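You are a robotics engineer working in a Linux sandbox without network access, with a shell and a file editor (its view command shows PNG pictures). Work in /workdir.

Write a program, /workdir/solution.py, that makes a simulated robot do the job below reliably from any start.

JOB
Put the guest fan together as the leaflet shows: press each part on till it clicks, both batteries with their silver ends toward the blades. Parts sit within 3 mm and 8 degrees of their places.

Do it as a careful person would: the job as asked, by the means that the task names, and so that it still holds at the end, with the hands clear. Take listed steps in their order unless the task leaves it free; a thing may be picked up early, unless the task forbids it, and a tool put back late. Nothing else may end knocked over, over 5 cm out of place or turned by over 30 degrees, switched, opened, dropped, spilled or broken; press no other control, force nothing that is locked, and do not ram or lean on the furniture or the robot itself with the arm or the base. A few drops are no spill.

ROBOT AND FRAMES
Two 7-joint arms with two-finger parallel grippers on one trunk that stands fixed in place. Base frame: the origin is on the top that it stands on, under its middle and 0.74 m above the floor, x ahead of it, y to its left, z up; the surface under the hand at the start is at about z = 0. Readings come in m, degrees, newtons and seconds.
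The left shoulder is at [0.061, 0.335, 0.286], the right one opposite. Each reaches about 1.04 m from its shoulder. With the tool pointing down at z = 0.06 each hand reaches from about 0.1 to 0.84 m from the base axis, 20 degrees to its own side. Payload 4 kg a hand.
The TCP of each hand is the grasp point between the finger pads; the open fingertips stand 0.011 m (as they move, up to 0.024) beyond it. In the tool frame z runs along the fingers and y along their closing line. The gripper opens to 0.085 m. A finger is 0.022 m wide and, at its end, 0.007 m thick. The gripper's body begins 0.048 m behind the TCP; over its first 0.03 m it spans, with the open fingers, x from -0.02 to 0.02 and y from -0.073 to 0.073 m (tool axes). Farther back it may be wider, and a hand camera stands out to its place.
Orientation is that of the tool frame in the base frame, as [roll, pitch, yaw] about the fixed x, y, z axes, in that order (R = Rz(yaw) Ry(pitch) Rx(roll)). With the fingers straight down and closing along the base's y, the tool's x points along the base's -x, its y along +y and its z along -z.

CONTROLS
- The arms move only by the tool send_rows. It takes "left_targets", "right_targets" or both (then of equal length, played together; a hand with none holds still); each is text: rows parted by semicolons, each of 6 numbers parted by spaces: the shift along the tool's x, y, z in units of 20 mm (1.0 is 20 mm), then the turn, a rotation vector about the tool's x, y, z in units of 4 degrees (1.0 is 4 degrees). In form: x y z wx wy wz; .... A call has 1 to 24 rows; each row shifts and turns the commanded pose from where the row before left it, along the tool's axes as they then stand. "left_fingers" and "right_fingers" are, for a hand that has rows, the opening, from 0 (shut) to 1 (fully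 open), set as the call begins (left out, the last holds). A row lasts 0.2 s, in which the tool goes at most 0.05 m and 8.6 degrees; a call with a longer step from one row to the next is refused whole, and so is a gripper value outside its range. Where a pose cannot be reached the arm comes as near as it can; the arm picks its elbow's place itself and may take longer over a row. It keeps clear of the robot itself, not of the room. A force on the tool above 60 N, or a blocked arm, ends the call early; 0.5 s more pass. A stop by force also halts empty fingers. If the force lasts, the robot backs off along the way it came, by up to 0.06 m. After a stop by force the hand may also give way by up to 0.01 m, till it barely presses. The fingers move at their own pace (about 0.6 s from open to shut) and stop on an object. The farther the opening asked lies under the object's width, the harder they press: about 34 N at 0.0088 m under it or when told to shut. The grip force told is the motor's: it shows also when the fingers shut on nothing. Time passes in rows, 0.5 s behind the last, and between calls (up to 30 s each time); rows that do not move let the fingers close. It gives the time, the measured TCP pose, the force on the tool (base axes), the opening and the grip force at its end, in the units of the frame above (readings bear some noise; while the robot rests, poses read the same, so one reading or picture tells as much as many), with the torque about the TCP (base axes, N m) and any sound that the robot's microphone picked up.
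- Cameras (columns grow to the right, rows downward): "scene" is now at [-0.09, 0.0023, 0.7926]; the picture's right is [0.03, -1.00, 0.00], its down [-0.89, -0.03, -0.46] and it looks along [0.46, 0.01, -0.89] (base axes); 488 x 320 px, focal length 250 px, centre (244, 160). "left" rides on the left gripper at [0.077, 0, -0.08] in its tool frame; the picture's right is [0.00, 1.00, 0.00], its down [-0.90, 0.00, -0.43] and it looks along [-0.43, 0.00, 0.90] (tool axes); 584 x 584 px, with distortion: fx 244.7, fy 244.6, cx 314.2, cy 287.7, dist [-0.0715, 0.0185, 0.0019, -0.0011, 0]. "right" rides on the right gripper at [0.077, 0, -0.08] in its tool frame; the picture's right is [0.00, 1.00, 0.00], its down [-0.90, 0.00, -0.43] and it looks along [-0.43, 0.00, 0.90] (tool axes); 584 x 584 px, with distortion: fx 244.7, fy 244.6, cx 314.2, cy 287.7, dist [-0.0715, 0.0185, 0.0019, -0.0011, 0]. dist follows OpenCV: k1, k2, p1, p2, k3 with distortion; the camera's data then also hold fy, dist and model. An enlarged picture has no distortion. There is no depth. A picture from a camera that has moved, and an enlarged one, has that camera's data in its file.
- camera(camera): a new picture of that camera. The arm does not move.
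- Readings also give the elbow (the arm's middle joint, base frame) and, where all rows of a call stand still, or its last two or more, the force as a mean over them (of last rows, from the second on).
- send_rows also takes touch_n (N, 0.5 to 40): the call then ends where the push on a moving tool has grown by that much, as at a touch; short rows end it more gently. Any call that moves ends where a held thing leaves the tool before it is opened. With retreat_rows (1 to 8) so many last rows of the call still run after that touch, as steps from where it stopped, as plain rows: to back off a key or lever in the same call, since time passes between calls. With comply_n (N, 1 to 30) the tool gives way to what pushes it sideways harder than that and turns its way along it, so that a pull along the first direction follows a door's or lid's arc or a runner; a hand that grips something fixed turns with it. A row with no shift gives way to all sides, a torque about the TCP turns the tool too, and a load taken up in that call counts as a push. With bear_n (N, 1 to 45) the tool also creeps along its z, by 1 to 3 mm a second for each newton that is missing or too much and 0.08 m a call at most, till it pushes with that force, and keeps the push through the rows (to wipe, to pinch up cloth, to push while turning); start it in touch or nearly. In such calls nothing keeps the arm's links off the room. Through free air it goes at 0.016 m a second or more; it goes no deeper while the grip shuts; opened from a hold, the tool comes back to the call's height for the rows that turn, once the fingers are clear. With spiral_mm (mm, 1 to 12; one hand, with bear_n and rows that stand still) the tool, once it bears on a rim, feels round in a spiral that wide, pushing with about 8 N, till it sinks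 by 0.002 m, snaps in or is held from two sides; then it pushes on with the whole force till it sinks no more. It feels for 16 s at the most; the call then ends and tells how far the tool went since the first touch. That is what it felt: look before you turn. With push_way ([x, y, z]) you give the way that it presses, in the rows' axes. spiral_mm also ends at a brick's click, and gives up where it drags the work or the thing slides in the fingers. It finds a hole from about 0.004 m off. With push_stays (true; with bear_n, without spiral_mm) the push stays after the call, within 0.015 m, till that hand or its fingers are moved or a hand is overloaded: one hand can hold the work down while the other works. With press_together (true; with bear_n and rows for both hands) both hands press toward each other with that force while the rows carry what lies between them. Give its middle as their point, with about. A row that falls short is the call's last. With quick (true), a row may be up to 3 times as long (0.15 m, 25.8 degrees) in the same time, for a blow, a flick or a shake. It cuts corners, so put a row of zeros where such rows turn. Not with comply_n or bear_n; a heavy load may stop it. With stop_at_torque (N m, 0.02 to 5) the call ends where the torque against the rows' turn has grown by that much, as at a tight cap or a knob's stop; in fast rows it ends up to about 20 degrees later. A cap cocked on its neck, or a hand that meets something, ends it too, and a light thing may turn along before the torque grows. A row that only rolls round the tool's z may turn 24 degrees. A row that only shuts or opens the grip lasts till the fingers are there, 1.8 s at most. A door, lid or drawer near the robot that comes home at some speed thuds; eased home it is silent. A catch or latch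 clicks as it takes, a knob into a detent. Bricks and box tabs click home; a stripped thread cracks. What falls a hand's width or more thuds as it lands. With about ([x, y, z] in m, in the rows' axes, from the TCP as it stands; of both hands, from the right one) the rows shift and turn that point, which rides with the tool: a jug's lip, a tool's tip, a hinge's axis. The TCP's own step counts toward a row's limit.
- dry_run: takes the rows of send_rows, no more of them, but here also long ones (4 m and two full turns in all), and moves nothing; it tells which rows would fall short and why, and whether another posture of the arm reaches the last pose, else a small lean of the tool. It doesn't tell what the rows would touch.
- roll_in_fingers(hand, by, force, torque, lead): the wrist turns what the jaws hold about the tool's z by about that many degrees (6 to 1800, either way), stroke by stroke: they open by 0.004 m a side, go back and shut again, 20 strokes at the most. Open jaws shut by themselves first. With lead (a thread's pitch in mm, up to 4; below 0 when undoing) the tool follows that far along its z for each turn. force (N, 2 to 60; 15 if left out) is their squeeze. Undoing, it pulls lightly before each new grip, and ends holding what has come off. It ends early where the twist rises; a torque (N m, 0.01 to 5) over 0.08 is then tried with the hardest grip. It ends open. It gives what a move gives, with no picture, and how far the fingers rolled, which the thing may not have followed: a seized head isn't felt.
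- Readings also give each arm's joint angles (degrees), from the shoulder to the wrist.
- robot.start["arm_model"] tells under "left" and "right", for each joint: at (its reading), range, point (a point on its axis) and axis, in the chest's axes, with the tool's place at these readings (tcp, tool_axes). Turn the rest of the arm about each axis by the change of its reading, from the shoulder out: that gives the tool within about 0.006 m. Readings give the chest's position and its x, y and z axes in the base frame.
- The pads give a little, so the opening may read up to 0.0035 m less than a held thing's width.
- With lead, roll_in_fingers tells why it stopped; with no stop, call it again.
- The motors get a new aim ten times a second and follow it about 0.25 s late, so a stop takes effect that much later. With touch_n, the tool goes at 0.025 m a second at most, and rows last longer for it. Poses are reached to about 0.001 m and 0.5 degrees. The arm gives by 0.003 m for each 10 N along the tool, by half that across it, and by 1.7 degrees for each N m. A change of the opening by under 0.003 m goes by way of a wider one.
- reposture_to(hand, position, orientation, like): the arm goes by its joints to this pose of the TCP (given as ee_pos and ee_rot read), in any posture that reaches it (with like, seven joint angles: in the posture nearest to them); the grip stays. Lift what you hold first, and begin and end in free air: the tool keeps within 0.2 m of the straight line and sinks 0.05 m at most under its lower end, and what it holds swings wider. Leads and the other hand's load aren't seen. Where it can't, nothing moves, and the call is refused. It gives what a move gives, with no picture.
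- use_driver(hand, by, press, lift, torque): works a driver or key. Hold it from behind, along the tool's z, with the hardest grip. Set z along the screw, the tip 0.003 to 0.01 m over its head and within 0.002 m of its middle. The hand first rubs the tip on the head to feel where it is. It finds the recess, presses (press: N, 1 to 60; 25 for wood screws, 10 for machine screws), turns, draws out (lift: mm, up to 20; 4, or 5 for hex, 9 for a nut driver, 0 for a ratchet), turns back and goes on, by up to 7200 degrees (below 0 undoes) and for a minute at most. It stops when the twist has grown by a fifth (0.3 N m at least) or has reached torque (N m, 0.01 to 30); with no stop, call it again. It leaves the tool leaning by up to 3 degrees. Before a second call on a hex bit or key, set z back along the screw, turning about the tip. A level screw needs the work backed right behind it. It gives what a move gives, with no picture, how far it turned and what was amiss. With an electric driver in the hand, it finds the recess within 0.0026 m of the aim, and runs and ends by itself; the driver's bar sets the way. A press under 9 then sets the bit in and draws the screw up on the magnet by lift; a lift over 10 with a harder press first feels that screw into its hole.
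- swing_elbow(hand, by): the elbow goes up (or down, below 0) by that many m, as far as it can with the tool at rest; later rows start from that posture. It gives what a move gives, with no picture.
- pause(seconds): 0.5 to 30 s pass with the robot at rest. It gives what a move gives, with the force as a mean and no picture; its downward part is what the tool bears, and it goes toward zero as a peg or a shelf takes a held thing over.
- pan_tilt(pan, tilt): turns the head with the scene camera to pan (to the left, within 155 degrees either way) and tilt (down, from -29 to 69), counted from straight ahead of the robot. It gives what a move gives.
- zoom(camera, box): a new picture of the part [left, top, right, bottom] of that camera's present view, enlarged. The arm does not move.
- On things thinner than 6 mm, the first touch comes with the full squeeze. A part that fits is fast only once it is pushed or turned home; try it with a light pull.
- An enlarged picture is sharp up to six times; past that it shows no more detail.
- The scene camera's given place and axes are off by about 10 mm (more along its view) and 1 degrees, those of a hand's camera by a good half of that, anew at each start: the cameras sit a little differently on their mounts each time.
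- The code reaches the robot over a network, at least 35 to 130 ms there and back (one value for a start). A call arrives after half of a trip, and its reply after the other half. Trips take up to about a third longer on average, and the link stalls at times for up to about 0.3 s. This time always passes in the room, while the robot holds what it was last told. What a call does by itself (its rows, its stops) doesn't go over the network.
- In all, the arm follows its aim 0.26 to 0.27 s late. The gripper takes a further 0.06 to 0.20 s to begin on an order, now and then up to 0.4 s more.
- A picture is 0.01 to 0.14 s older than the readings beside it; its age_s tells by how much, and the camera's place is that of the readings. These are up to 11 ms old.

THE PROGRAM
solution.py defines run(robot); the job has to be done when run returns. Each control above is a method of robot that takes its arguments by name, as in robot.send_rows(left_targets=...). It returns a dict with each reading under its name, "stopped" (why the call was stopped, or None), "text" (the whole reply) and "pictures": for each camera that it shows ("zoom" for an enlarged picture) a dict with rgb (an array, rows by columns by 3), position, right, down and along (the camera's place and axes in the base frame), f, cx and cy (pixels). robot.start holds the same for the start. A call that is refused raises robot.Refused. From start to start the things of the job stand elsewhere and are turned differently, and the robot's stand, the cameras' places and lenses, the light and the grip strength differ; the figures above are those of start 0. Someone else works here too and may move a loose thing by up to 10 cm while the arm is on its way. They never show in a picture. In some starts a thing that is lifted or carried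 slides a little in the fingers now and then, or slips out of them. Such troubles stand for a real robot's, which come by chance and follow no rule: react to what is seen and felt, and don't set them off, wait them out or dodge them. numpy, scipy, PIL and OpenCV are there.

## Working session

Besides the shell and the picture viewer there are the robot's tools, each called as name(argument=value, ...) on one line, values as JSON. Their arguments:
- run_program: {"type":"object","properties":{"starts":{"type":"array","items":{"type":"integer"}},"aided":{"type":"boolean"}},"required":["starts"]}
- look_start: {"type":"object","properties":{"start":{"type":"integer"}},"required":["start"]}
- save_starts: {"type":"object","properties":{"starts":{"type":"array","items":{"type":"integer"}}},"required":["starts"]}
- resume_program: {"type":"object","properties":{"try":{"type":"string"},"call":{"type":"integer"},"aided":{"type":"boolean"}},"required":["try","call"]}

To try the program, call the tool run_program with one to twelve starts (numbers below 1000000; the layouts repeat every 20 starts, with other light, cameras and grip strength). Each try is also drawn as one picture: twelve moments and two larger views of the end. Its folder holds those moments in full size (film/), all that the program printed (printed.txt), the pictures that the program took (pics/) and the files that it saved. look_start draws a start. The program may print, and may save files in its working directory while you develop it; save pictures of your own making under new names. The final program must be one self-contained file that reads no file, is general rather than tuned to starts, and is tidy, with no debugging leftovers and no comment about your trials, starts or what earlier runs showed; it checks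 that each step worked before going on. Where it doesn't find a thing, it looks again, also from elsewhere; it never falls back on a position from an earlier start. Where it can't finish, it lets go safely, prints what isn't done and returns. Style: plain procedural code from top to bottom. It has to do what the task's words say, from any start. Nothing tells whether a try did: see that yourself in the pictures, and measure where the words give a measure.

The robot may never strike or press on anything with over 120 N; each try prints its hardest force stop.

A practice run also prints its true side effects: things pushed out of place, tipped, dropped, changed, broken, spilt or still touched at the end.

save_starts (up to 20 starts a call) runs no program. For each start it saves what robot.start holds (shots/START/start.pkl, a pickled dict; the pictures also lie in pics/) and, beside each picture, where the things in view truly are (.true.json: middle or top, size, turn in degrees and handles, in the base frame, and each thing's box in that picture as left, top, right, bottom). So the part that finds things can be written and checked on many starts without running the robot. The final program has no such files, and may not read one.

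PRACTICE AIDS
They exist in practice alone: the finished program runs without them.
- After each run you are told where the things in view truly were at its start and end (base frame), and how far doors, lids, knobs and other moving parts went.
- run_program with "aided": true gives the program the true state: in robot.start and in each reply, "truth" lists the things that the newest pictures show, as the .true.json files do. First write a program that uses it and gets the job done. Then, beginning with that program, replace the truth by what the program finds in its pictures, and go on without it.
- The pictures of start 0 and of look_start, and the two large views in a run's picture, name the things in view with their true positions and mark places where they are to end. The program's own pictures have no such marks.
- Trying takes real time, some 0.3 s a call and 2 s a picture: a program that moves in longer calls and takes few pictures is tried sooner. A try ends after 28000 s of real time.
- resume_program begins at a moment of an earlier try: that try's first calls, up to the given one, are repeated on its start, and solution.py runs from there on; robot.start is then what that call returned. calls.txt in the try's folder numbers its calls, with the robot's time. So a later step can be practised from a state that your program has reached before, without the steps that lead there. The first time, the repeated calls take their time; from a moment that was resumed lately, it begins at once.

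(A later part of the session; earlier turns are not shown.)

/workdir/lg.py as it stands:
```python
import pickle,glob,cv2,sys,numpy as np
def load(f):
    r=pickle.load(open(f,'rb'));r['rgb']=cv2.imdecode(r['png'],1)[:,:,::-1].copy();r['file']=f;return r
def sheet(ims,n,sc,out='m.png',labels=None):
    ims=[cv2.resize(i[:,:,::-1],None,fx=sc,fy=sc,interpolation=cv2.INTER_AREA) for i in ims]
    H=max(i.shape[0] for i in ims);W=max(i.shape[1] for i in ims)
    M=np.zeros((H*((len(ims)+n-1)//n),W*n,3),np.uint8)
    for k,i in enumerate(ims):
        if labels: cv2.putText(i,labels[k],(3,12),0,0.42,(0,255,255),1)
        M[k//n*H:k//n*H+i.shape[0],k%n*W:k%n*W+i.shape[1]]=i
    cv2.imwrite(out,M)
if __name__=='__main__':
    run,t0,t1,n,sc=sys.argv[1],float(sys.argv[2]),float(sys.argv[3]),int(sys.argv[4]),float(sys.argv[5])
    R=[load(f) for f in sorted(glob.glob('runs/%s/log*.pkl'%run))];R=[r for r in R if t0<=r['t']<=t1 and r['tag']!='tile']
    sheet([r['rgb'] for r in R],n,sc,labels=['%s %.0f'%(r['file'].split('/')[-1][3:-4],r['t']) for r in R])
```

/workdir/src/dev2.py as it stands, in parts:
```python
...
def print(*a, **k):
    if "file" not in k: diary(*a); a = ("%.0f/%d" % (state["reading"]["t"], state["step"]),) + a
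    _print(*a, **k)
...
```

run_program(starts=[161,162,164,165,166,167,168,169,170,171], aided=true)

```text
start 161: the program ran to its end; ended at 694 s after 498 calls; force stops 0; side effects: none; picture: runs/041_start161/film.png
truly, at the start (base frame, m): fan body middle [0.326, 0.059, 0.013], turned -2.0 degrees; fan motor middle [0.209, -0.11, 0.015], turned -151.0 degrees; five-blade rotor middle [0.284, 0.239, 0.016], turned 116.0 degrees; rotor cap middle [0.254, -0.045, 0.006], turned 21.0 degrees; fan guard middle [0.396, 0.313, 0.021], turned -75.0 degrees; blue battery middle [0.314, -0.156, 0.007], turned -122.0 degrees; blue battery middle [0.341, -0.332, 0.012], turned -8.0 degrees; battery cover middle [0.427, -0.345, 0.014], turned 109.0 degrees; switch cap middle [0.198, -0.211, 0.006], turned 142.0 degrees; guest fan leaflet middle [0.645, -0.131, 0.133], turned -87.0 degrees; fan head tray middle [0.336, 0.286, 0.006], turned -75.0 degrees; fan handle tray middle [0.371, -0.325, 0.006], turned -90.0 degrees
truly, at the end (base frame, m): fan body middle [0.324, 0.062, 0.013], turned -1.0 degrees; fan motor middle [0.251, 0.064, 0.019], turned 179.0 degrees; five-blade rotor middle [0.25, 0.067, 0.032], turned 117.0 degrees; rotor cap middle [0.251, 0.064, 0.044], turned -33.0 degrees; fan guard middle [0.251, 0.064, 0.037], turned -126.0 degrees; blue battery middle [0.357, 0.061, 0.019], turned -1.0 degrees; battery cover middle [0.386, 0.06, 0.021], turned 178.0 degrees; switch cap middle [0.315, 0.062, 0.018], turned -149.0 degrees
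177/2 INJECTED drop of rotor cap [  0. -84.  50.]
177/2 Trying again: injected
263/3 Trying again: the guard is no longer where it was
414/5 INJECTED drop of battery [  93. -350.   64.]
414/5 Trying again: injected
561/7 INJECTED drop of switch cap [ -35. -256.   64.]
561/7 Trying again: injected
694/8 The fan is put together.

start 162: the program ran to its end; ended at 718 s after 510 calls; force stops 0; side effects: none; picture: runs/041_start162/film.png
truly, at the start (base frame, m): fan body middle [0.246, -0.062, 0.013], turned -18.0 degrees; fan motor middle [0.196, 0.06, 0.015], turned 146.0 degrees; five-blade rotor middle [0.218, 0.323, 0.016], turned -105.0 degrees; rotor cap middle [0.455, 0.269, 0.006], turned 112.0 degrees; fan guard middle [0.342, 0.296, 0.021], turned -90.0 degrees; blue battery middle [0.217, -0.292, 0.012], turned -152.0 degrees; blue battery middle [0.213, -0.336, 0.012], turned 7.0 degrees; battery cover middle [0.368, -0.227, 0.014], turned 39.0 degrees; switch cap middle [0.307, -0.301, 0.011], turned 65.0 degrees; guest fan leaflet middle [0.602, -0.03, 0.133], turned -93.0 degrees; fan handle tray middle [0.312, -0.286, 0.006], turned -89.0 degrees; fan head tray middle [0.277, 0.286, 0.006], turned -90.0 degrees
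truly, at the end (base frame, m): fan body middle [0.24, -0.064, 0.013], turned -18.0 degrees; fan motor middle [0.171, -0.042, 0.02], turned -166.0 degrees; five-blade rotor middle [0.168, -0.042, 0.033], turned -168.0 degrees; rotor cap middle [0.171, -0.042, 0.045], turned 50.0 degrees; fan guard middle [0.171, -0.041, 0.037], turned -155.0 degrees; battery cover middle [0.299, -0.083, 0.021], turned 162.0 degrees; switch cap middle [0.232, -0.061, 0.018], turned 170.0 degrees
100/0 Trying again: the motor is no longer where it was
217/1 INJECTED drop of rotor [-44. 196.  64.]
217/1 Trying again: injected
382/3 INJECTED drop of guard [ 14. 143.  64.]
382/3 Trying again: injected
718/8 The fan is put together.

start 164: the program ran to its end; ended at 1251 s after 840 calls; force stops 0; side effects: none; picture: runs/041_start164/film.png
truly, at the start (base frame, m): fan body middle [0.44, -0.006, 0.013], turned -102.0 degrees; fan motor middle [0.261, 0.164, 0.02], turned -45.0 degrees; five-blade rotor middle [0.295, 0.308, 0.016], turned -84.0 degrees; rotor cap middle [0.184, -0.016, 0.006], turned -57.0 degrees; fan guard middle [0.451, 0.232, 0.021], turned -103.0 degrees; blue battery middle [0.196, -0.076, 0.007], turned -95.0 degrees; blue battery middle [0.351, -0.374, 0.012], turned 33.0 degrees; battery cover middle [0.323, -0.268, 0.014], turned 178.0 degrees; switch cap middle [0.334, -0.22, 0.011], turned -51.0 degrees; guest fan leaflet middle [0.653, -0.045, 0.133], turned -89.0 degrees; fan head tray middle [0.366, 0.278, 0.006], turned -84.0 degrees; fan handle tray middle [0.347, -0.328, 0.006], turned -87.0 degrees
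truly, at the end (base frame, m): fan body middle [0.44, -0.006, 0.013], turned -103.0 degrees; fan motor middle [0.456, 0.064, 0.019], turned -76.0 degrees; five-blade rotor middle [0.459, 0.066, 0.032], turned 21.0 degrees; rotor cap middle [0.456, 0.064, 0.044], turned -93.0 degrees; fan guard middle [0.456, 0.064, 0.037], turned -130.0 degrees; blue battery middle [0.433, -0.039, 0.019], turned -103.0 degrees; blue battery middle [0.42, -0.095, 0.019], turned -103.0 degrees; battery cover middle [0.292, -0.159, 0.009], turned -165.0 degrees; switch cap middle [0.342, -0.24, 0.011], turned -51.0 degrees
96/0 Trying again: the motor is no longer where it was
211/1 INJECTED drop of rotor [ 43. -73.  43.]
211/1 Trying again: injected
373/2 INJECTED drop of rotor cap [ 34. -60.  50.]
373/2 Trying again: injected
468/3 INJECTED drop of guard [ 0. -0. 32.]
468/3 Trying again: injected
612/6 INJECTED drop of cover [295. -81.  63.]
612/6 Trying again: injected
648/6 Trying again: there is no way to grip the cover
693/6 Trying again: there is no way to grip the cover
738/6 Trying again: there is no way to grip the cover
782/6 Trying again: there is no way to grip the cover
827/6 Trying again: there is no way to grip the cover
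871/6 Trying again: there is no way to grip the cover
916/6 Trying again: there is no way to grip the cover
960/6 Trying again: there is no way to grip the cover
1004/6 Trying again: there is no way to grip the cover
1048/6 Trying again: there is no way to grip the cover
1094/6 Trying again: there is no way to grip the cover
1141/6 Trying again: there is no way to grip the cover
1187/6 Trying again: there is no way to grip the cover
1232/6 Trying again: there is no way to grip the cover
1251/6 Not fitted: cover, switch cap

start 165: the program ran to its end; ended at 1259 s after 849 calls; force stops 0; side effects: none; picture: runs/041_start165/film.png
truly, at the start (base frame, m): fan body middle [0.196, 0.05, 0.013], turned -90.0 degrees; fan motor middle [0.2, 0.393, 0.02], turned 119.0 degrees; five-blade rotor middle [0.38, 0.182, 0.011], turned -151.0 degrees; rotor cap middle [0.147, 0.352, 0.006], turned -138.0 degrees; fan guard middle [0.303, 0.395, 0.021], turned -163.0 degrees; blue battery middle [0.416, 0.018, 0.007], turned 47.0 degrees; blue battery middle [0.348, -0.138, 0.012], turned 50.0 degrees; battery cover middle [0.419, -0.215, 0.014], turned 76.0 degrees; switch cap middle [0.294, -0.3, 0.011], turned -71.0 degrees; guest fan leaflet middle [0.597, 0.06, 0.133], turned -93.0 degrees; fan head tray middle [0.321, 0.345, 0.006], turned -90.0 degrees; fan handle tray middle [0.312, -0.226, 0.006], turned -91.0 degrees
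truly, at the end (base frame, m): fan body middle [0.195, 0.053, 0.013], turned -90.0 degrees; five-blade rotor middle [0.196, 0.123, 0.032], turned -50.0 degrees; fan guard middle [0.194, 0.125, 0.037], turned 108.0 degrees; blue battery middle [0.195, 0.019, 0.019], turned -90.0 degrees; blue battery middle [0.195, -0.038, 0.019], turned -90.0 degrees; battery cover middle [0.393, -0.225, 0.014], turned 70.0 degrees; switch cap middle [0.294, -0.3, 0.011], turned -71.0 degrees
102/0 Trying again: the motor is no longer where it was
160/0 INJECTED drop of motor [-189.   54.   64.]
160/0 Trying again: injected
428/3 INJECTED drop of guard [-0. -0. 32.]
428/3 Trying again: injected
483/4 Trying again: stopped in row 9 (left hand): the held thing left the tool; the commanded pose is now the measured one
627/6 INJECTED drop of cover [323. 114.  64.]
627/6 Trying again: injected
666/6 Trying again: there is no way to grip the cover
709/6 Trying again: there is no way to grip the cover
752/6 Trying again: there is no way to grip the cover
796/6 Trying again: there is no way to grip the cover
840/6 Trying again: there is no way to grip the cover
884/6 Trying again: there is no way to grip the cover
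928/6 Trying again: there is no way to grip the cover
973/6 Trying again: there is no way to grip the cover
1018/6 Trying again: there is no way to grip the cover
1063/6 Trying again: there is no way to grip the cover
1108/6 Trying again: there is no way to grip the cover
1153/6 Trying again: there is no way to grip the cover
1198/6 Trying again: there is no way to grip the cover
1241/6 Trying again: there is no way to grip the cover
1259/6 Not fitted: cover, switch cap

start 166: the program ran to its end; ended at 705 s after 541 calls; force stops 0; side effects: none; picture: runs/041_start166/film.png
truly, at the start (base frame, m): fan body middle [0.377, -0.026, 0.013], turned 89.0 degrees; fan motor middle [0.185, -0.027, 0.015], turned 124.0 degrees; five-blade rotor middle [0.274, 0.251, 0.016], turned 145.0 degrees; rotor cap middle [0.513, 0.005, 0.006], turned -174.0 degrees; fan guard middle [0.422, 0.287, 0.021], turned -89.0 degrees; blue battery middle [0.486, -0.081, 0.007], turned -46.0 degrees; blue battery middle [0.297, -0.073, 0.007], turned -90.0 degrees; battery cover middle [0.455, -0.289, 0.014], turned -85.0 degrees; switch cap middle [0.202, -0.24, 0.006], turned -44.0 degrees; guest fan leaflet middle [0.648, -0.096, 0.133], turned -90.0 degrees; fan head tray middle [0.357, 0.275, 0.006], turned -89.0 degrees; fan handle tray middle [0.376, -0.333, 0.006], turned -91.0 degrees
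truly, at the end (base frame, m): fan body middle [0.378, -0.032, 0.013], turned 89.0 degrees; fan motor middle [0.377, -0.104, 0.019], turned 94.0 degrees; five-blade rotor middle [0.376, -0.101, 0.032], turned 114.0 degrees; rotor cap middle [0.377, -0.104, 0.044], turned 149.0 degrees; fan guard middle [0.377, -0.104, 0.037], turned -104.0 degrees; blue battery middle [0.379, 0.002, 0.019], turned 89.0 degrees; blue battery middle [0.38, 0.059, 0.019], turned 89.0 degrees; battery cover middle [0.379, 0.03, 0.021], turned -91.0 degrees
193/2 INJECTED drop of rotor cap [-0. -0. 35.]
193/2 Trying again: injected
350/4 INJECTED drop of battery [  30. -109.   64.]
350/4 Trying again: injected
solution.py:167: RuntimeWarning: invalid value encountered in arccos
  return [first, float(np.degrees(lift)), 0.0, float(np.degrees(bend)), fifth, float(np.degrees(np.arccos(wrist[2, 2]))), last]
446/5 INJECTED drop of battery [27. 85. 64.]
446/5 Trying again: injected
615/7 INJECTED drop of switch cap [65. -0. 31.]
615/7 Trying again: injected
705/8 The fan is put together.

start 167: the program ran to its end; ended at 879 s after 615 calls; force stops 0; side effects: none; picture: runs/041_start167/film.png
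truly, at the start (base frame, m): fan body middle [0.304, -0.048, 0.013], turned -91.0 degrees; fan motor middle [0.112, -0.003, 0.015], turned 71.0 degrees; five-blade rotor middle [0.204, 0.326, 0.016], turned -90.0 degrees; rotor cap middle [0.232, 0.126, 0.006], turned -21.0 degrees; fan guard middle [0.346, 0.236, 0.021], turned -144.0 degrees; blue battery middle [0.403, -0.094, 0.007], turned -47.0 degrees; blue battery middle [0.29, -0.254, 0.012], turned 85.0 degrees; battery cover middle [0.375, -0.377, 0.014], turned -31.0 degrees; guest fan leaflet middle [0.542, 0.057, 0.133], turned -91.0 degrees; fan handle tray middle [0.321, -0.322, 0.006], turned -94.0 degrees; fan head tray middle [0.272, 0.289, 0.006], turned -90.0 degrees
truly, at the end (base frame, m): fan body middle [0.304, -0.048, 0.013], turned -88.0 degrees; fan motor middle [0.302, 0.024, 0.019], turned 164.0 degrees; five-blade rotor middle [0.301, 0.021, 0.032], turned -106.0 degrees; rotor cap middle [0.302, 0.024, 0.044], turned 58.0 degrees; fan guard middle [0.302, 0.024, 0.037], turned -133.0 degrees; blue battery middle [0.305, -0.082, 0.019], turned -89.0 degrees; battery cover middle [0.306, -0.11, 0.021], turned 92.0 degrees; switch cap middle [0.304, -0.04, 0.018], turned 101.0 degrees
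158/1 INJECTED drop of rotor [-147. -114.   64.]
158/1 Trying again: injected
376/3 INJECTED drop of guard [-53. 104.  64.]
376/3 Trying again: injected
569/5 INJECTED drop of battery [190. -42.  63.]
569/5 Trying again: injected
748/7 INJECTED drop of switch cap [ 65. -87.  43.]
748/7 Trying again: injected
879/8 The fan is put together.

start 168: the program ran to its end; ended at 1869 s after 1260 calls; force stops 0; side effects: none; picture: runs/041_start168/film.png
truly, at the start (base frame, m): fan body middle [0.347, -0.019, 0.013], turned -84.0 degrees; fan motor middle [0.45, -0.014, 0.015], turned -168.0 degrees; five-blade rotor middle [0.244, 0.331, 0.016], turned -23.0 degrees; rotor cap middle [0.165, -0.136, 0.006], turned -135.0 degrees; fan guard middle [0.377, 0.287, 0.021], turned -179.0 degrees; blue battery middle [0.329, -0.252, 0.012], turned 179.0 degrees; blue battery middle [0.24, -0.12, 0.007], turned -122.0 degrees; battery cover middle [0.456, -0.339, 0.014], turned 105.0 degrees; switch cap middle [0.407, -0.345, 0.011], turned 125.0 degrees; guest fan leaflet middle [0.644, 0.022, 0.133], turned -85.0 degrees; fan handle tray middle [0.34, -0.33, 0.006], turned -77.0 degrees; fan head tray middle [0.33, 0.289, 0.006], turned -95.0 degrees
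truly, at the end (base frame, m): fan body middle [0.415, 0.008, 0.013], turned -66.0 degrees; fan motor middle [0.386, 0.074, 0.019], turned 157.0 degrees; five-blade rotor middle [0.386, 0.077, 0.032], turned 85.0 degrees; rotor cap middle [0.386, 0.074, 0.044], turned -96.0 degrees; fan guard middle [0.386, 0.074, 0.037], turned 165.0 degrees; blue battery middle [0.429, -0.023, 0.019], turned -66.0 degrees; blue battery middle [0.452, -0.075, 0.019], turned -67.0 degrees; battery cover middle [0.44, -0.049, 0.021], turned -67.0 degrees; switch cap middle [0.412, 0.016, 0.018], turned -39.0 degrees
55/0 Trying again: the left hand does not see the marks on the fan
173/0 INJECTED drop of motor [108.  63.  64.]
173/0 Trying again: injected
336/0 Trying again: the motor is nowhere to be seen
489/0 Trying again: the motor is nowhere to be seen
642/0 Trying again: the motor is nowhere to be seen
794/0 Trying again: the motor is nowhere to be seen
966/0 Trying again: the motor is nowhere to be seen
1119/0 Trying again: the motor is nowhere to be seen
1312/1 INJECTED drop of rotor [-253.  -51.   64.]
1312/1 Trying again: injected
1469/3 INJECTED drop of guard [-0.  0. 64.]
1469/3 Trying again: injected
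1690/6 INJECTED drop of cover [135. -45.  53.]
1690/6 Trying again: injected
1869/8 The fan is put together.

start 169: the program ran to its end; ended at 879 s after 635 calls; force stops 0; side effects: none; picture: runs/041_start169/film.png
truly, at the start (base frame, m): fan body middle [0.388, 0.141, 0.013], turned -87.0 degrees; fan motor middle [0.246, 0.193, 0.015], turned 83.0 degrees; five-blade rotor middle [0.28, 0.432, 0.016], turned -25.0 degrees; rotor cap middle [0.298, 0.259, 0.006], turned 172.0 degrees; fan guard middle [0.413, 0.417, 0.021], turned -92.0 degrees; blue battery middle [0.253, 0.077, 0.007], turned 144.0 degrees; blue battery middle [0.28, -0.301, 0.012], turned 161.0 degrees; battery cover middle [0.232, -0.17, 0.014], turned -91.0 degrees; switch cap middle [0.362, -0.146, 0.011], turned 111.0 degrees; fan head tray middle [0.348, 0.409, 0.006], turned -92.0 degrees; fan handle tray middle [0.34, -0.186, 0.006], turned -75.0 degrees; guest fan leaflet middle [0.634, 0.129, 0.133], turned -88.0 degrees
truly, at the end (base frame, m): fan body middle [0.387, 0.14, 0.013], turned -86.0 degrees; fan motor middle [0.382, 0.212, 0.019], turned -152.0 degrees; five-blade rotor middle [0.382, 0.209, 0.032], turned -98.0 degrees; rotor cap middle [0.382, 0.212, 0.044], turned -139.0 degrees; fan guard middle [0.382, 0.212, 0.037], turned 76.0 degrees; battery cover middle [0.391, 0.078, 0.021], turned -86.0 degrees; switch cap middle [0.386, 0.148, 0.018], turned -114.0 degrees
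120/0 INJECTED drop of motor [ 41. -72.  33.]
120/0 Trying again: injected
342/3 INJECTED drop of guard [-45.  40.  64.]
342/3 Trying again: injected
561/5 Trying again: the battery is no longer held
730/7 INJECTED drop of switch cap [349. -45.  65.]
730/7 Trying again: injected
878/8 The fan is put together.

start 170: the program ran to its end; ended at 969 s after 668 calls; force stops 0; side effects: none; picture: runs/041_start170/film.png
truly, at the start (base frame, m): fan body middle [0.293, 0.057, 0.013], turned -165.0 degrees; fan motor middle [0.476, 0.21, 0.015], turned -89.0 degrees; five-blade rotor middle [0.291, 0.393, 0.016], turned 117.0 degrees; rotor cap middle [0.328, 0.228, 0.006], turned -154.0 degrees; fan guard middle [0.424, 0.405, 0.021], turned -86.0 degrees; blue battery middle [0.247, -0.078, 0.007], turned -6.0 degrees; blue battery middle [0.47, -0.141, 0.012], turned -2.0 degrees; battery cover middle [0.424, -0.257, 0.014], turned 0.0 degrees; switch cap middle [0.386, -0.332, 0.011], turned 157.0 degrees; fan handle tray middle [0.371, -0.225, 0.006], turned -90.0 degrees; guest fan leaflet middle [0.668, 0.07, 0.133], turned -89.0 degrees; fan head tray middle [0.36, 0.39, 0.006], turned -86.0 degrees
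truly, at the end (base frame, m): fan body middle [0.212, 0.095, 0.013], turned -174.0 degrees; fan motor middle [0.284, 0.103, 0.02], turned -163.0 degrees; five-blade rotor middle [0.283, 0.105, 0.033], turned 113.0 degrees; rotor cap middle [0.284, 0.103, 0.045], turned -150.0 degrees; fan guard middle [0.284, 0.103, 0.037], turned -32.0 degrees; blue battery middle [0.122, 0.086, 0.019], turned -174.0 degrees; blue battery middle [0.179, 0.092, 0.019], turned -174.0 degrees; battery cover middle [0.151, 0.089, 0.021], turned 6.0 degrees
115/0 INJECTED drop of motor [ -7. -80.  64.]
115/0 Trying again: injected
284/0 Trying again: the fan is not where it was
408/1 INJECTED drop of rotor [ 32. -93.  64.]
408/1 Trying again: injected
608/4 INJECTED drop of battery [-37. 111.  64.]
608/4 Trying again: injected
723/5 INJECTED drop of battery [163.  -0.  33.]
723/5 Trying again: injected
968/8 The fan is put together.

start 171: the program ran to its end; ended at 878 s after 635 calls; force stops 0; side effects: none; picture: runs/041_start171/film.png
truly, at the start (base frame, m): fan body middle [0.329, 0.083, 0.013], turned 179.0 degrees; fan motor middle [0.526, 0.184, 0.015], turned -133.0 degrees; five-blade rotor middle [0.303, 0.432, 0.016], turned -90.0 degrees; rotor cap middle [0.197, 0.353, 0.006], turned 26.0 degrees; fan guard middle [0.449, 0.439, 0.021], turned 56.0 degrees; blue battery middle [0.502, -0.031, 0.007], turned 11.0 degrees; blue battery middle [0.285, -0.264, 0.012], turned -58.0 degrees; battery cover middle [0.283, -0.144, 0.014], turned 115.0 degrees; switch cap middle [0.19, -0.081, 0.006], turned -43.0 degrees; fan head tray middle [0.371, 0.395, 0.006], turned -90.0 degrees; fan handle tray middle [0.347, -0.188, 0.006], turned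 -87.0 degrees; guest fan leaflet middle [0.663, 0.171, 0.133], turned -91.0 degrees
truly, at the end (base frame, m): fan body middle [0.334, 0.086, 0.013], turned 179.0 degrees; fan motor middle [0.407, 0.085, 0.02], turned -175.0 degrees; five-blade rotor middle [0.409, 0.083, 0.033], turned -45.0 degrees; rotor cap middle [0.407, 0.085, 0.045], turned 24.0 degrees; fan guard middle [0.407, 0.085, 0.037], turned 98.0 degrees; battery cover middle [0.272, 0.087, 0.021], turned -1.0 degrees; switch cap middle [0.343, 0.086, 0.018], turned 8.0 degrees
166/1 INJECTED drop of rotor [  61. -109.   64.]
166/1 Trying again: injected
303/2 INJECTED drop of rotor cap [ 0.  0. 48.]
303/2 Trying again: injected
528/5 INJECTED drop of battery [ 43. 234.  64.]
528/5 Trying again: injected
750/7 INJECTED drop of switch cap [242. 168.  64.]
750/7 Trying again: injected
877/8 The fan is put together.
```

```bash
cd /workdir; for s in 164 165; do echo == $s; awk '$2==6' runs/041_start$s/diary.txt | grep -E "fallen|INJ|plan" | head -4| cut -c1-200; done; echo == 168; awk '$1>170 && $1<1260' runs/041_start168/diary.txt | grep -E "fallen|INJ|plan|Trying|found motor|survey" | cut -c1-200 | awk 'NR<22 || NR>62'; python lg.py 041_start168 195 250 4 0.5
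```

```text
== 164
612 6 INJECTED drop of cover [295. -81.  63.]
648 6 fit fallen cover [0.89] [ 291.4 -159.7   16.8] yaw15.3 tilt179.9 
648 6 plan cover inf None None None stopover
693 6 fit fallen cover [0.87] [ 291.8 -159.7   17.3] yaw15.4 tilt179.9 
== 165
609 6 plan cover 6.1 left (0, 0, 0, 0.029) 0 
627 6 INJECTED drop of cover [323. 114.  64.]
666 6 fit fallen cover [0.85] [ 393.4 -225.8   22. ] yaw70.4 tilt179.7 
666 6 plan cover inf None None None stopover
== 168
173 0 INJECTED drop of motor [108.  63.  64.]
173 0 Trying again: injected
187 0 found motor [(0.48, [462, -22]), (0.48, [473, -20]), (0.43, [323, -270]), (0.35, [73, 439])]
199 0 survey [384.  73.   0.] [('tray', [341, -323, 0]), ('tray', [333, 289, 0]), ('guard', [379, 286, 5]), ('cover', [456, -337, 5]), ('rotor', [243, 332, 5]), ('battery', [328, -249, 5]), ('battery'
209 0 fit fallen motor [0.34] [436.3 -25.3  23. ] yaw-26.1 tilt135.3 
223 0 fit fallen motor [0.] [417.6  17.7  21.3] yaw61.1 tilt137.1 
238 0 fit fallen motor [0.39] [455.7 -66.8  22.1] yaw0.6 tilt128.8 
252 0 fit fallen motor [0.42] [384.7  80.8  21.7] yaw115.4 tilt141.5 
268 0 fit fallen motor [0.33] [ 328.7 -276.8   14.2] yaw-90.5 tilt100.8 
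286 0 found motor [(0.48, [451, -21]), (0.44, [407, 170]), (0.42, [471, -8]), (0.39, [442, -186])]
290 0 found motor [(0.4, [243, 190]), (0.35, [207, 178]), (0.29, [255, 169]), (0.28, [29, 97])]
295 0 found motor [(0.49, [461, -188]), (0.41, [468, -281]), (0.41, [476, -314]), (0.4, [486, -408])]
314 0 found motor [(0.47, [445, 188]), (0.43, [477, 210]), (0.39, [461, 183]), (0.38, [475, 225])]
324 0 found motor [(0.34, [247, -461]), (0.34, [259, -332]), (0.28, [20, -264]), (0.27, [200, -260])]
336 0 found motor [(0.43, [28, 281]), (0.36, [221, 410]), (0.29, [199, 204]), (0.25, [35, 186])]
336 0 Trying again: the motor is nowhere to be seen
344 0 found motor [(0.48, [473, -20]), (0.48, [462, -22]), (0.45, [323, -270]), (0.38, [73, 438])]
355 0 survey [385.  73.   0.] [('tray', [340, -323, 0]), ('tray', [333, 286, 0]), ('guard', [379, 286, 5]), ('cover', [456, -337, 5]), ('rotor', [244, 332, 5]), ('battery', [328, -249, 5]), ('battery'
365 0 fit fallen motor [0.37] [436.4 -25.5  22.8] yaw-25.8 tilt134.2 
379 0 fit fallen motor [0.] [417.3  16.7  20.1] yaw55.7 tilt138.6 
394 0 fit fallen motor [0.37] [463.5 -87.1  22.4] yaw-26.3 tilt136.7 
852 0 fit fallen motor [0.37] [455.1 -66.1  21.4] yaw4.4 tilt130.6 
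866 0 fit fallen motor [0.36] [383.7  79.1  18. ] yaw95.6 tilt148.6 
882 0 fit fallen motor [0.31] [ 321.9 -271.     7.5] yaw89.5 tilt70.4 
900 0 fit fallen motor [0.02] [ 129.6 -589.1    0.2] yaw-86.7 tilt3.6 
918 0 found motor [(0.46, [404, 173]), (0.46, [423, 24]), (0.45, [469, -8]), (0.44, [451, -21])]
922 0 found motor [(0.33, [248, 189]), (0.29, [225, 181]), (0.29, [31, 93]), (0.27, [248, 165])]
926 0 found motor [(0.43, [474, -308]), (0.41, [486, -408]), (0.4, [468, -278]), (0.4, [267, -294])]
946 0 found motor [(0.41, [475, 229]), (0.41, [465, 189]), (0.34, [470, 384]), (0.33, [297, 369])]
954 0 found motor [(0.36, [246, -461]), (0.34, [245, -460]), (0.29, [318, -265]), (0.29, [259, -333])]
966 0 found motor [(0.32, [28, 280]), (0.3, [48, 182]), (0.29, [397, 161]), (0.19, [55, 554])]
966 0 Trying again: the motor is nowhere to be seen
974 0 found motor [(0.49, [473, -20]), (0.48, [462, -22]), (0.44, [323, -270]), (0.41, [64, 417])]
986 0 survey [384.  73.   0.] [('tray', [340, -323, 0]), ('tray', [332, 289, 0]), ('guard', [379, 286, 5]), ('cover', [456, -337, 5]), ('rotor', [243, 332, 5]), ('battery', [328, -249, 5]), ('battery'
995 0 fit fallen motor [0.38] [438.3 -24.   26. ] yaw64.7 tilt138.9 
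1009 0 fit fallen motor [0.34] [422.2   3.4  20.7] yaw-64.9 tilt123.2 
1024 0 fit fallen motor [0.38] [455.6 -66.8  22.2] yaw0.7 tilt129.1 
1038 0 fit fallen motor [0.36] [418.7  25.2  33.5] yaw84.0 tilt135.0 
1054 0 fit fallen motor [0.28] [ 335.5 -261.    44.8] yaw-90.6 tilt114.0 
1071 0 found motor [(0.47, [469, -13]), (0.46, [451, -21]), (0.46, [409, 172]), (0.45, [468, -8])]
1075 0 found motor [(0.47, [243, 190]), (0.37, [222, 182]), (0.31, [27, 98]), (0.24, [247, 154])]
1080 0 found motor [(0.48, [458, -188]), (0.45, [475, -310]), (0.43, [467, -277]), (0.41, [490, -370])]
1098 0 found motor [(0.45, [464, 187]), (0.39, [296, 369]), (0.37, [479, 235]), (0.35, [451, 198])]
1107 0 found motor [(0.41, [21, -279]), (0.35, [246, -460]), (0.34, [246, -460]), (0.31, [259, -332])]
1119 0 found motor [(0.45, [32, 282]), (0.34, [224, 409]), (0.22, [159, 174]), (0.21, [175, 212])]
1119 0 Trying again: the motor is nowhere to be seen
1126 0 found motor [(0.5, [474, -20]), (0.47, [462, -22]), (0.46, [323, -270]), (0.41, [66, 421])]
1138 0 survey [384.  73.   0.] [('tray', [340, -323, 0]), ('tray', [333, 289, 0]), ('guard', [379, 286, 5]), ('cover', [456, -337, 5]), ('rotor', [243, 332, 5]), ('battery', [328, -249, 5]), ('battery
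1148 0 fit fallen motor [0.63] [474.7  -6.6  11.9] yaw-147.8 tilt89.2 
1148 0 plan motor 1.1 left ('tipped', array([-0.94,  0.  , -0.34]), 0.004, 0.005) 180 stopover
1229 0 fit fallen motor [0.74] [380.6 -59.9  -0.9] yaw-133.8 tilt0.0 
```

View /workdir/m.png

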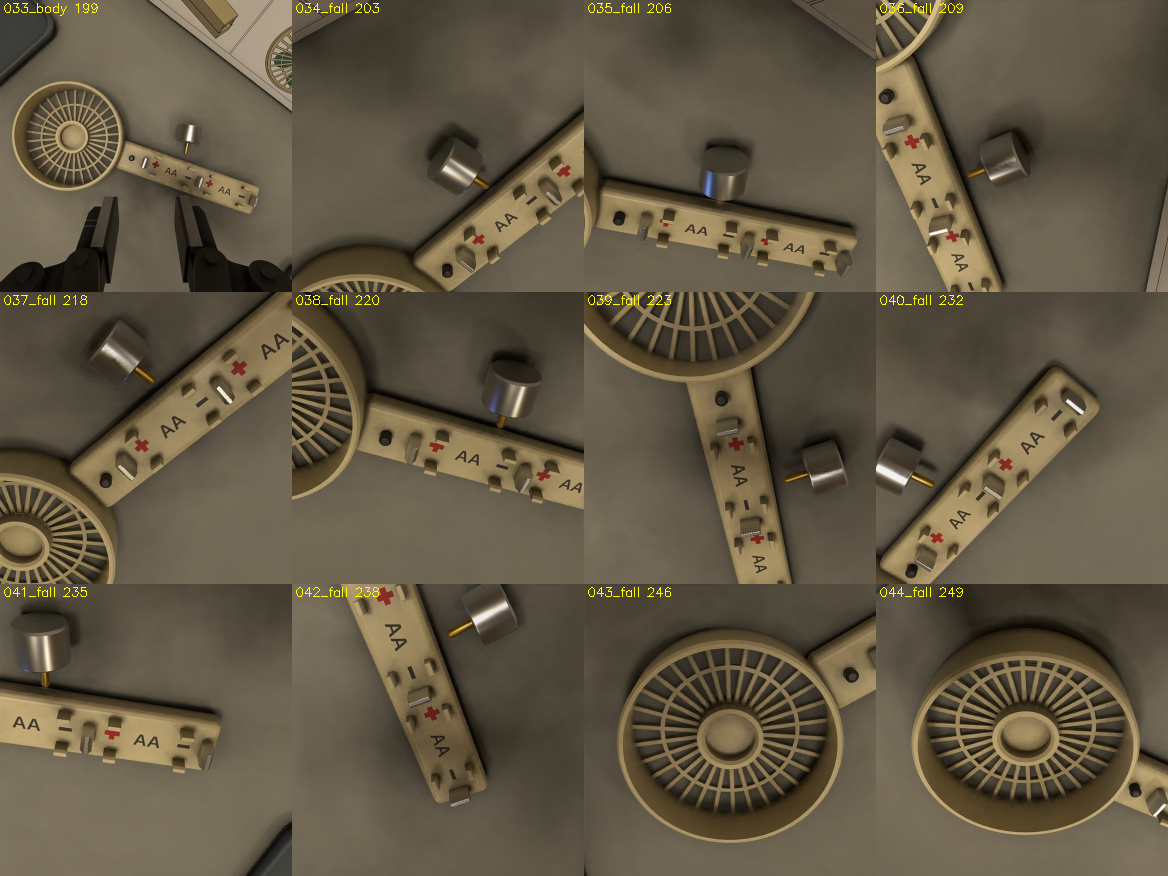

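```bash
cd /workdir; python - <<'E'
import pickle
s=pickle.load(open('shots/0/start.pkl','rb'))
m=s['arm_model']
for h in ('left','right'):
    j=m[h]
    print(h,[ (x['range']) for x in (j['joints'] if isinstance(j,dict) and 'joints' in j else j)] if True else '')
E
cat tfall.py; cat fall.py | head -40
```

```text
from fall import *
from multiprocessing import Pool
C=[c for p in (sys.argv[2] if len(sys.argv)>2 else '029*').split(',') for c in cases(p)]
def one(i):
    c=C[i];k=os.environ.get('AS',c['kind']);t=c['truth'];cv2.setNumThreads(1);r=c['views'][0]
    things=r['things']
    if c['run'].startswith('029'): things=[x for x in things]
    state.update(things=things,body=r['body'],step=r['step'],held=None)
    t0=time.time();a,p=fallen_pose(c['views'],k,c['views'][0]['point'],0.05)
    P=placed(p,SHAPES[k]['points']);mid=middle_of(k,p)
    tl=tilt_of(p) if k!='battery' else abs(np.degrees(np.arcsin(p[1][2,0])))
    if not t or np.linalg.norm((r['point']-t['centre'])[:2])>0.075: return i,p,'%d %s a%.2f NONE t%.0f;'%(i,k[:7],a,tl)
    return i,p,'%d %s a%.2f d%.1f z%.1f t%.0f/%d;'%(i,k[:7],a,np.linalg.norm((mid-t['centre'])[:2])*1e3,(mid[2]-t['centre'][2])*1e3,tl,t['tilt'])
if __name__=='__main__':
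    I=[i for i,c in enumerate(C) if (sys.argv[1]=='all' or c['kind'] in sys.argv[1].split(',') or str(i) in sys.argv[1].split(','))]
    with Pool(2) as pool: R=pool.map(one,I,1)
    ims=[]
    for i,p,s in sorted(R,key=lambda r:C[r[0]]['kind']):
        print(s,end=' ');r=dict(C[i]['views'][-1]);r['rgb']=overlay(r,SHAPES[C[i]['kind']],p,gain=1)
        ims.append(crop(r,middle_of(C[i]['kind'],p),np.abs(SHAPES[C[i]['kind']]['points']).max()*1.2+0.005,150))
    sheet(ims,8,1,labels=[str(r[0]) for r in sorted(R,key=lambda r:C[r[0]]['kind'])])
from tv import *
NAMES2={"fan motor": "motor", "five-blade rotor": "rotor", "rotor cap": "rotor cap", "fan guard": "guard", "blue battery": "battery","battery cover": "cover", "switch cap": "switch cap", "fan body": "body"}
def cases(pat='029*'):
    out=[]
    for d in sorted(glob.glob('runs/'+pat)):
        R=[load(f) for f in sorted(glob.glob(d+'/log*_fall.pkl'))]
        G={}
        for r in R: G.setdefault(tuple(r['point']),[]).append(r)
        for g in G.values():
            k=g[0]['kind'];T=[t for r in g for t in r['truth'] if NAMES2.get(t['name'])==k]
            t=min(T,key=lambda t:np.linalg.norm(np.array(t['centre'])-g[0]['point'])) if T else None
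            out.append(dict(kind=k,views=g,truth=t,run=d[5:]))
    return out
def crop(r,c,half=0.04,n=150):
    p=project(r,np.array(c));h=int(half*pixels_per_metre(r,np.array(c)))
    im=cv2.getRectSubPix(r['rgb'],(2*h,2*h),tuple(map(float,p)))
    return np.clip(cv2.resize(im,(n,n),interpolation=cv2.INTER_AREA)*1.4,0,255).astype(np.uint8)
if __name__=='__main__':
    C=cases();ims=[];lab=[]
    for i,c in enumerate(C):
        if c['kind'] in sys.argv[1].split(',') and c['truth']:
            for r in (c['views']*3)[:3]:
                ims.append(crop(r,c['truth']['centre'],float(sys.argv[2]),140));lab.append('%d t%d'%(i,c['truth']['tilt']))
    sheet(ims,9,1,labels=lab)Traceback (most recent call last):
  File "<stdin>", line 6, in <module>
TypeError: string indices must be integers, not 'str'
```

```bash
cd /workdir && ls && wc -l src/*.py && cat mk.sh && cat final.py && cat /tmp/edit4.py
```

```text
ba.py
ba2.py
ba3.py
base.py
base2.py
bst.py
cal0.pkl
devutil.py
fall.py
final.py
fitbody.py
fitbody2.py
fitdim.py
gaps.py
gaps2.py
geo1.py
geo2.py
geo3.py
geo4.py
lay.py
lg.py
m.png
m2.png
mk.sh
mont.py
mos.py
pics
pst.py
reach.py
runs
shots
solution.py
src
src_v1
src_v2
src_v3
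start0
tbody.py
tfall.py
theld.py
tpart.py
tsv.py
tsv2.py
tsv3.py
tsv4.py
tv.py
    78 src/aid.py
    26 src/dev.py
    47 src/dev2.py
   363 src/p1.py
    70 src/p2.py
   307 src/p3.py
   239 src/p3a.py
    66 src/p3b.py
   123 src/p3c.py
   113 src/p3d.py
   146 src/p3e.py
   504 src/p4.py
   104 src/x1.py
    32 src/x10.py
     7 src/x11.py
    44 src/x12.py
    22 src/x13.py
   101 src/x2.py
    87 src/x3.py
    19 src/x4.py
    19 src/x5.py
    11 src/x6.py
    14 src/x7.py
    17 src/x8.py
    77 src/x9.py
  2636 total
#!/bin/bash
cd /workdir
cat src/p1.py src/p2.py src/p3.py src/p3a.py src/p3c.py src/p3e.py src/p3b.py src/p3d.py src/p4.py src/dev.py src/dev2.py > solution.py
(cd /tmp && PYTHONPATH=/workdir:$PYTHONPATH PYTHONDONTWRITEBYTECODE=1 python -c "import solution")
import re,subprocess,sys,os
s="".join(open('/workdir/src/%s.py'%n).read() for n in "p1 p2 p3 p3a p3c p3e p3b p3d p4".split())
s=re.sub(r'(?m)^ *(if .*: )?(note|log|log_fit|log_found|log_held|log_survey|trace)\(.*\)\n','',s)
s=re.sub(r',\n +name=\(kind, yaw, lean, shift, width\)\)',')',s)
s=re.sub(r',\n +name=\(kind, "tipped".*\)\)\n',')\n',s)
assert not re.search(r'[^.\w](note|log_\w+|trace|diary)\(|[^.]\blog\(|"name"|name=',s), re.search(r'[^.\w](note|log_\w+|trace|diary)\(|[^.]\blog\(|"name"|name=',s)
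open('/workdir/solution.py','w').write(s)
subprocess.run([sys.executable,'-c','import solution'],cwd='/tmp',env=dict(os.environ,PYTHONPATH='/workdir:'+os.environ.get('PYTHONPATH',''),PYTHONDONTWRITEBYTECODE='1'),check=True)
print(len(s.splitlines()),'lines')
def sub(path, old, new):
    s=open(path).read()
    assert s.count(old)>=1, (path, old[:60])
    open(path,'w').write(s.replace(old,new,1))
def between(path, a, b, new):
    s=open(path).read()
    i=s.index(a); j=s.index(b,i) if b else len(s)
    open(path,'w').write(s[:i]+new+s[j:])
```

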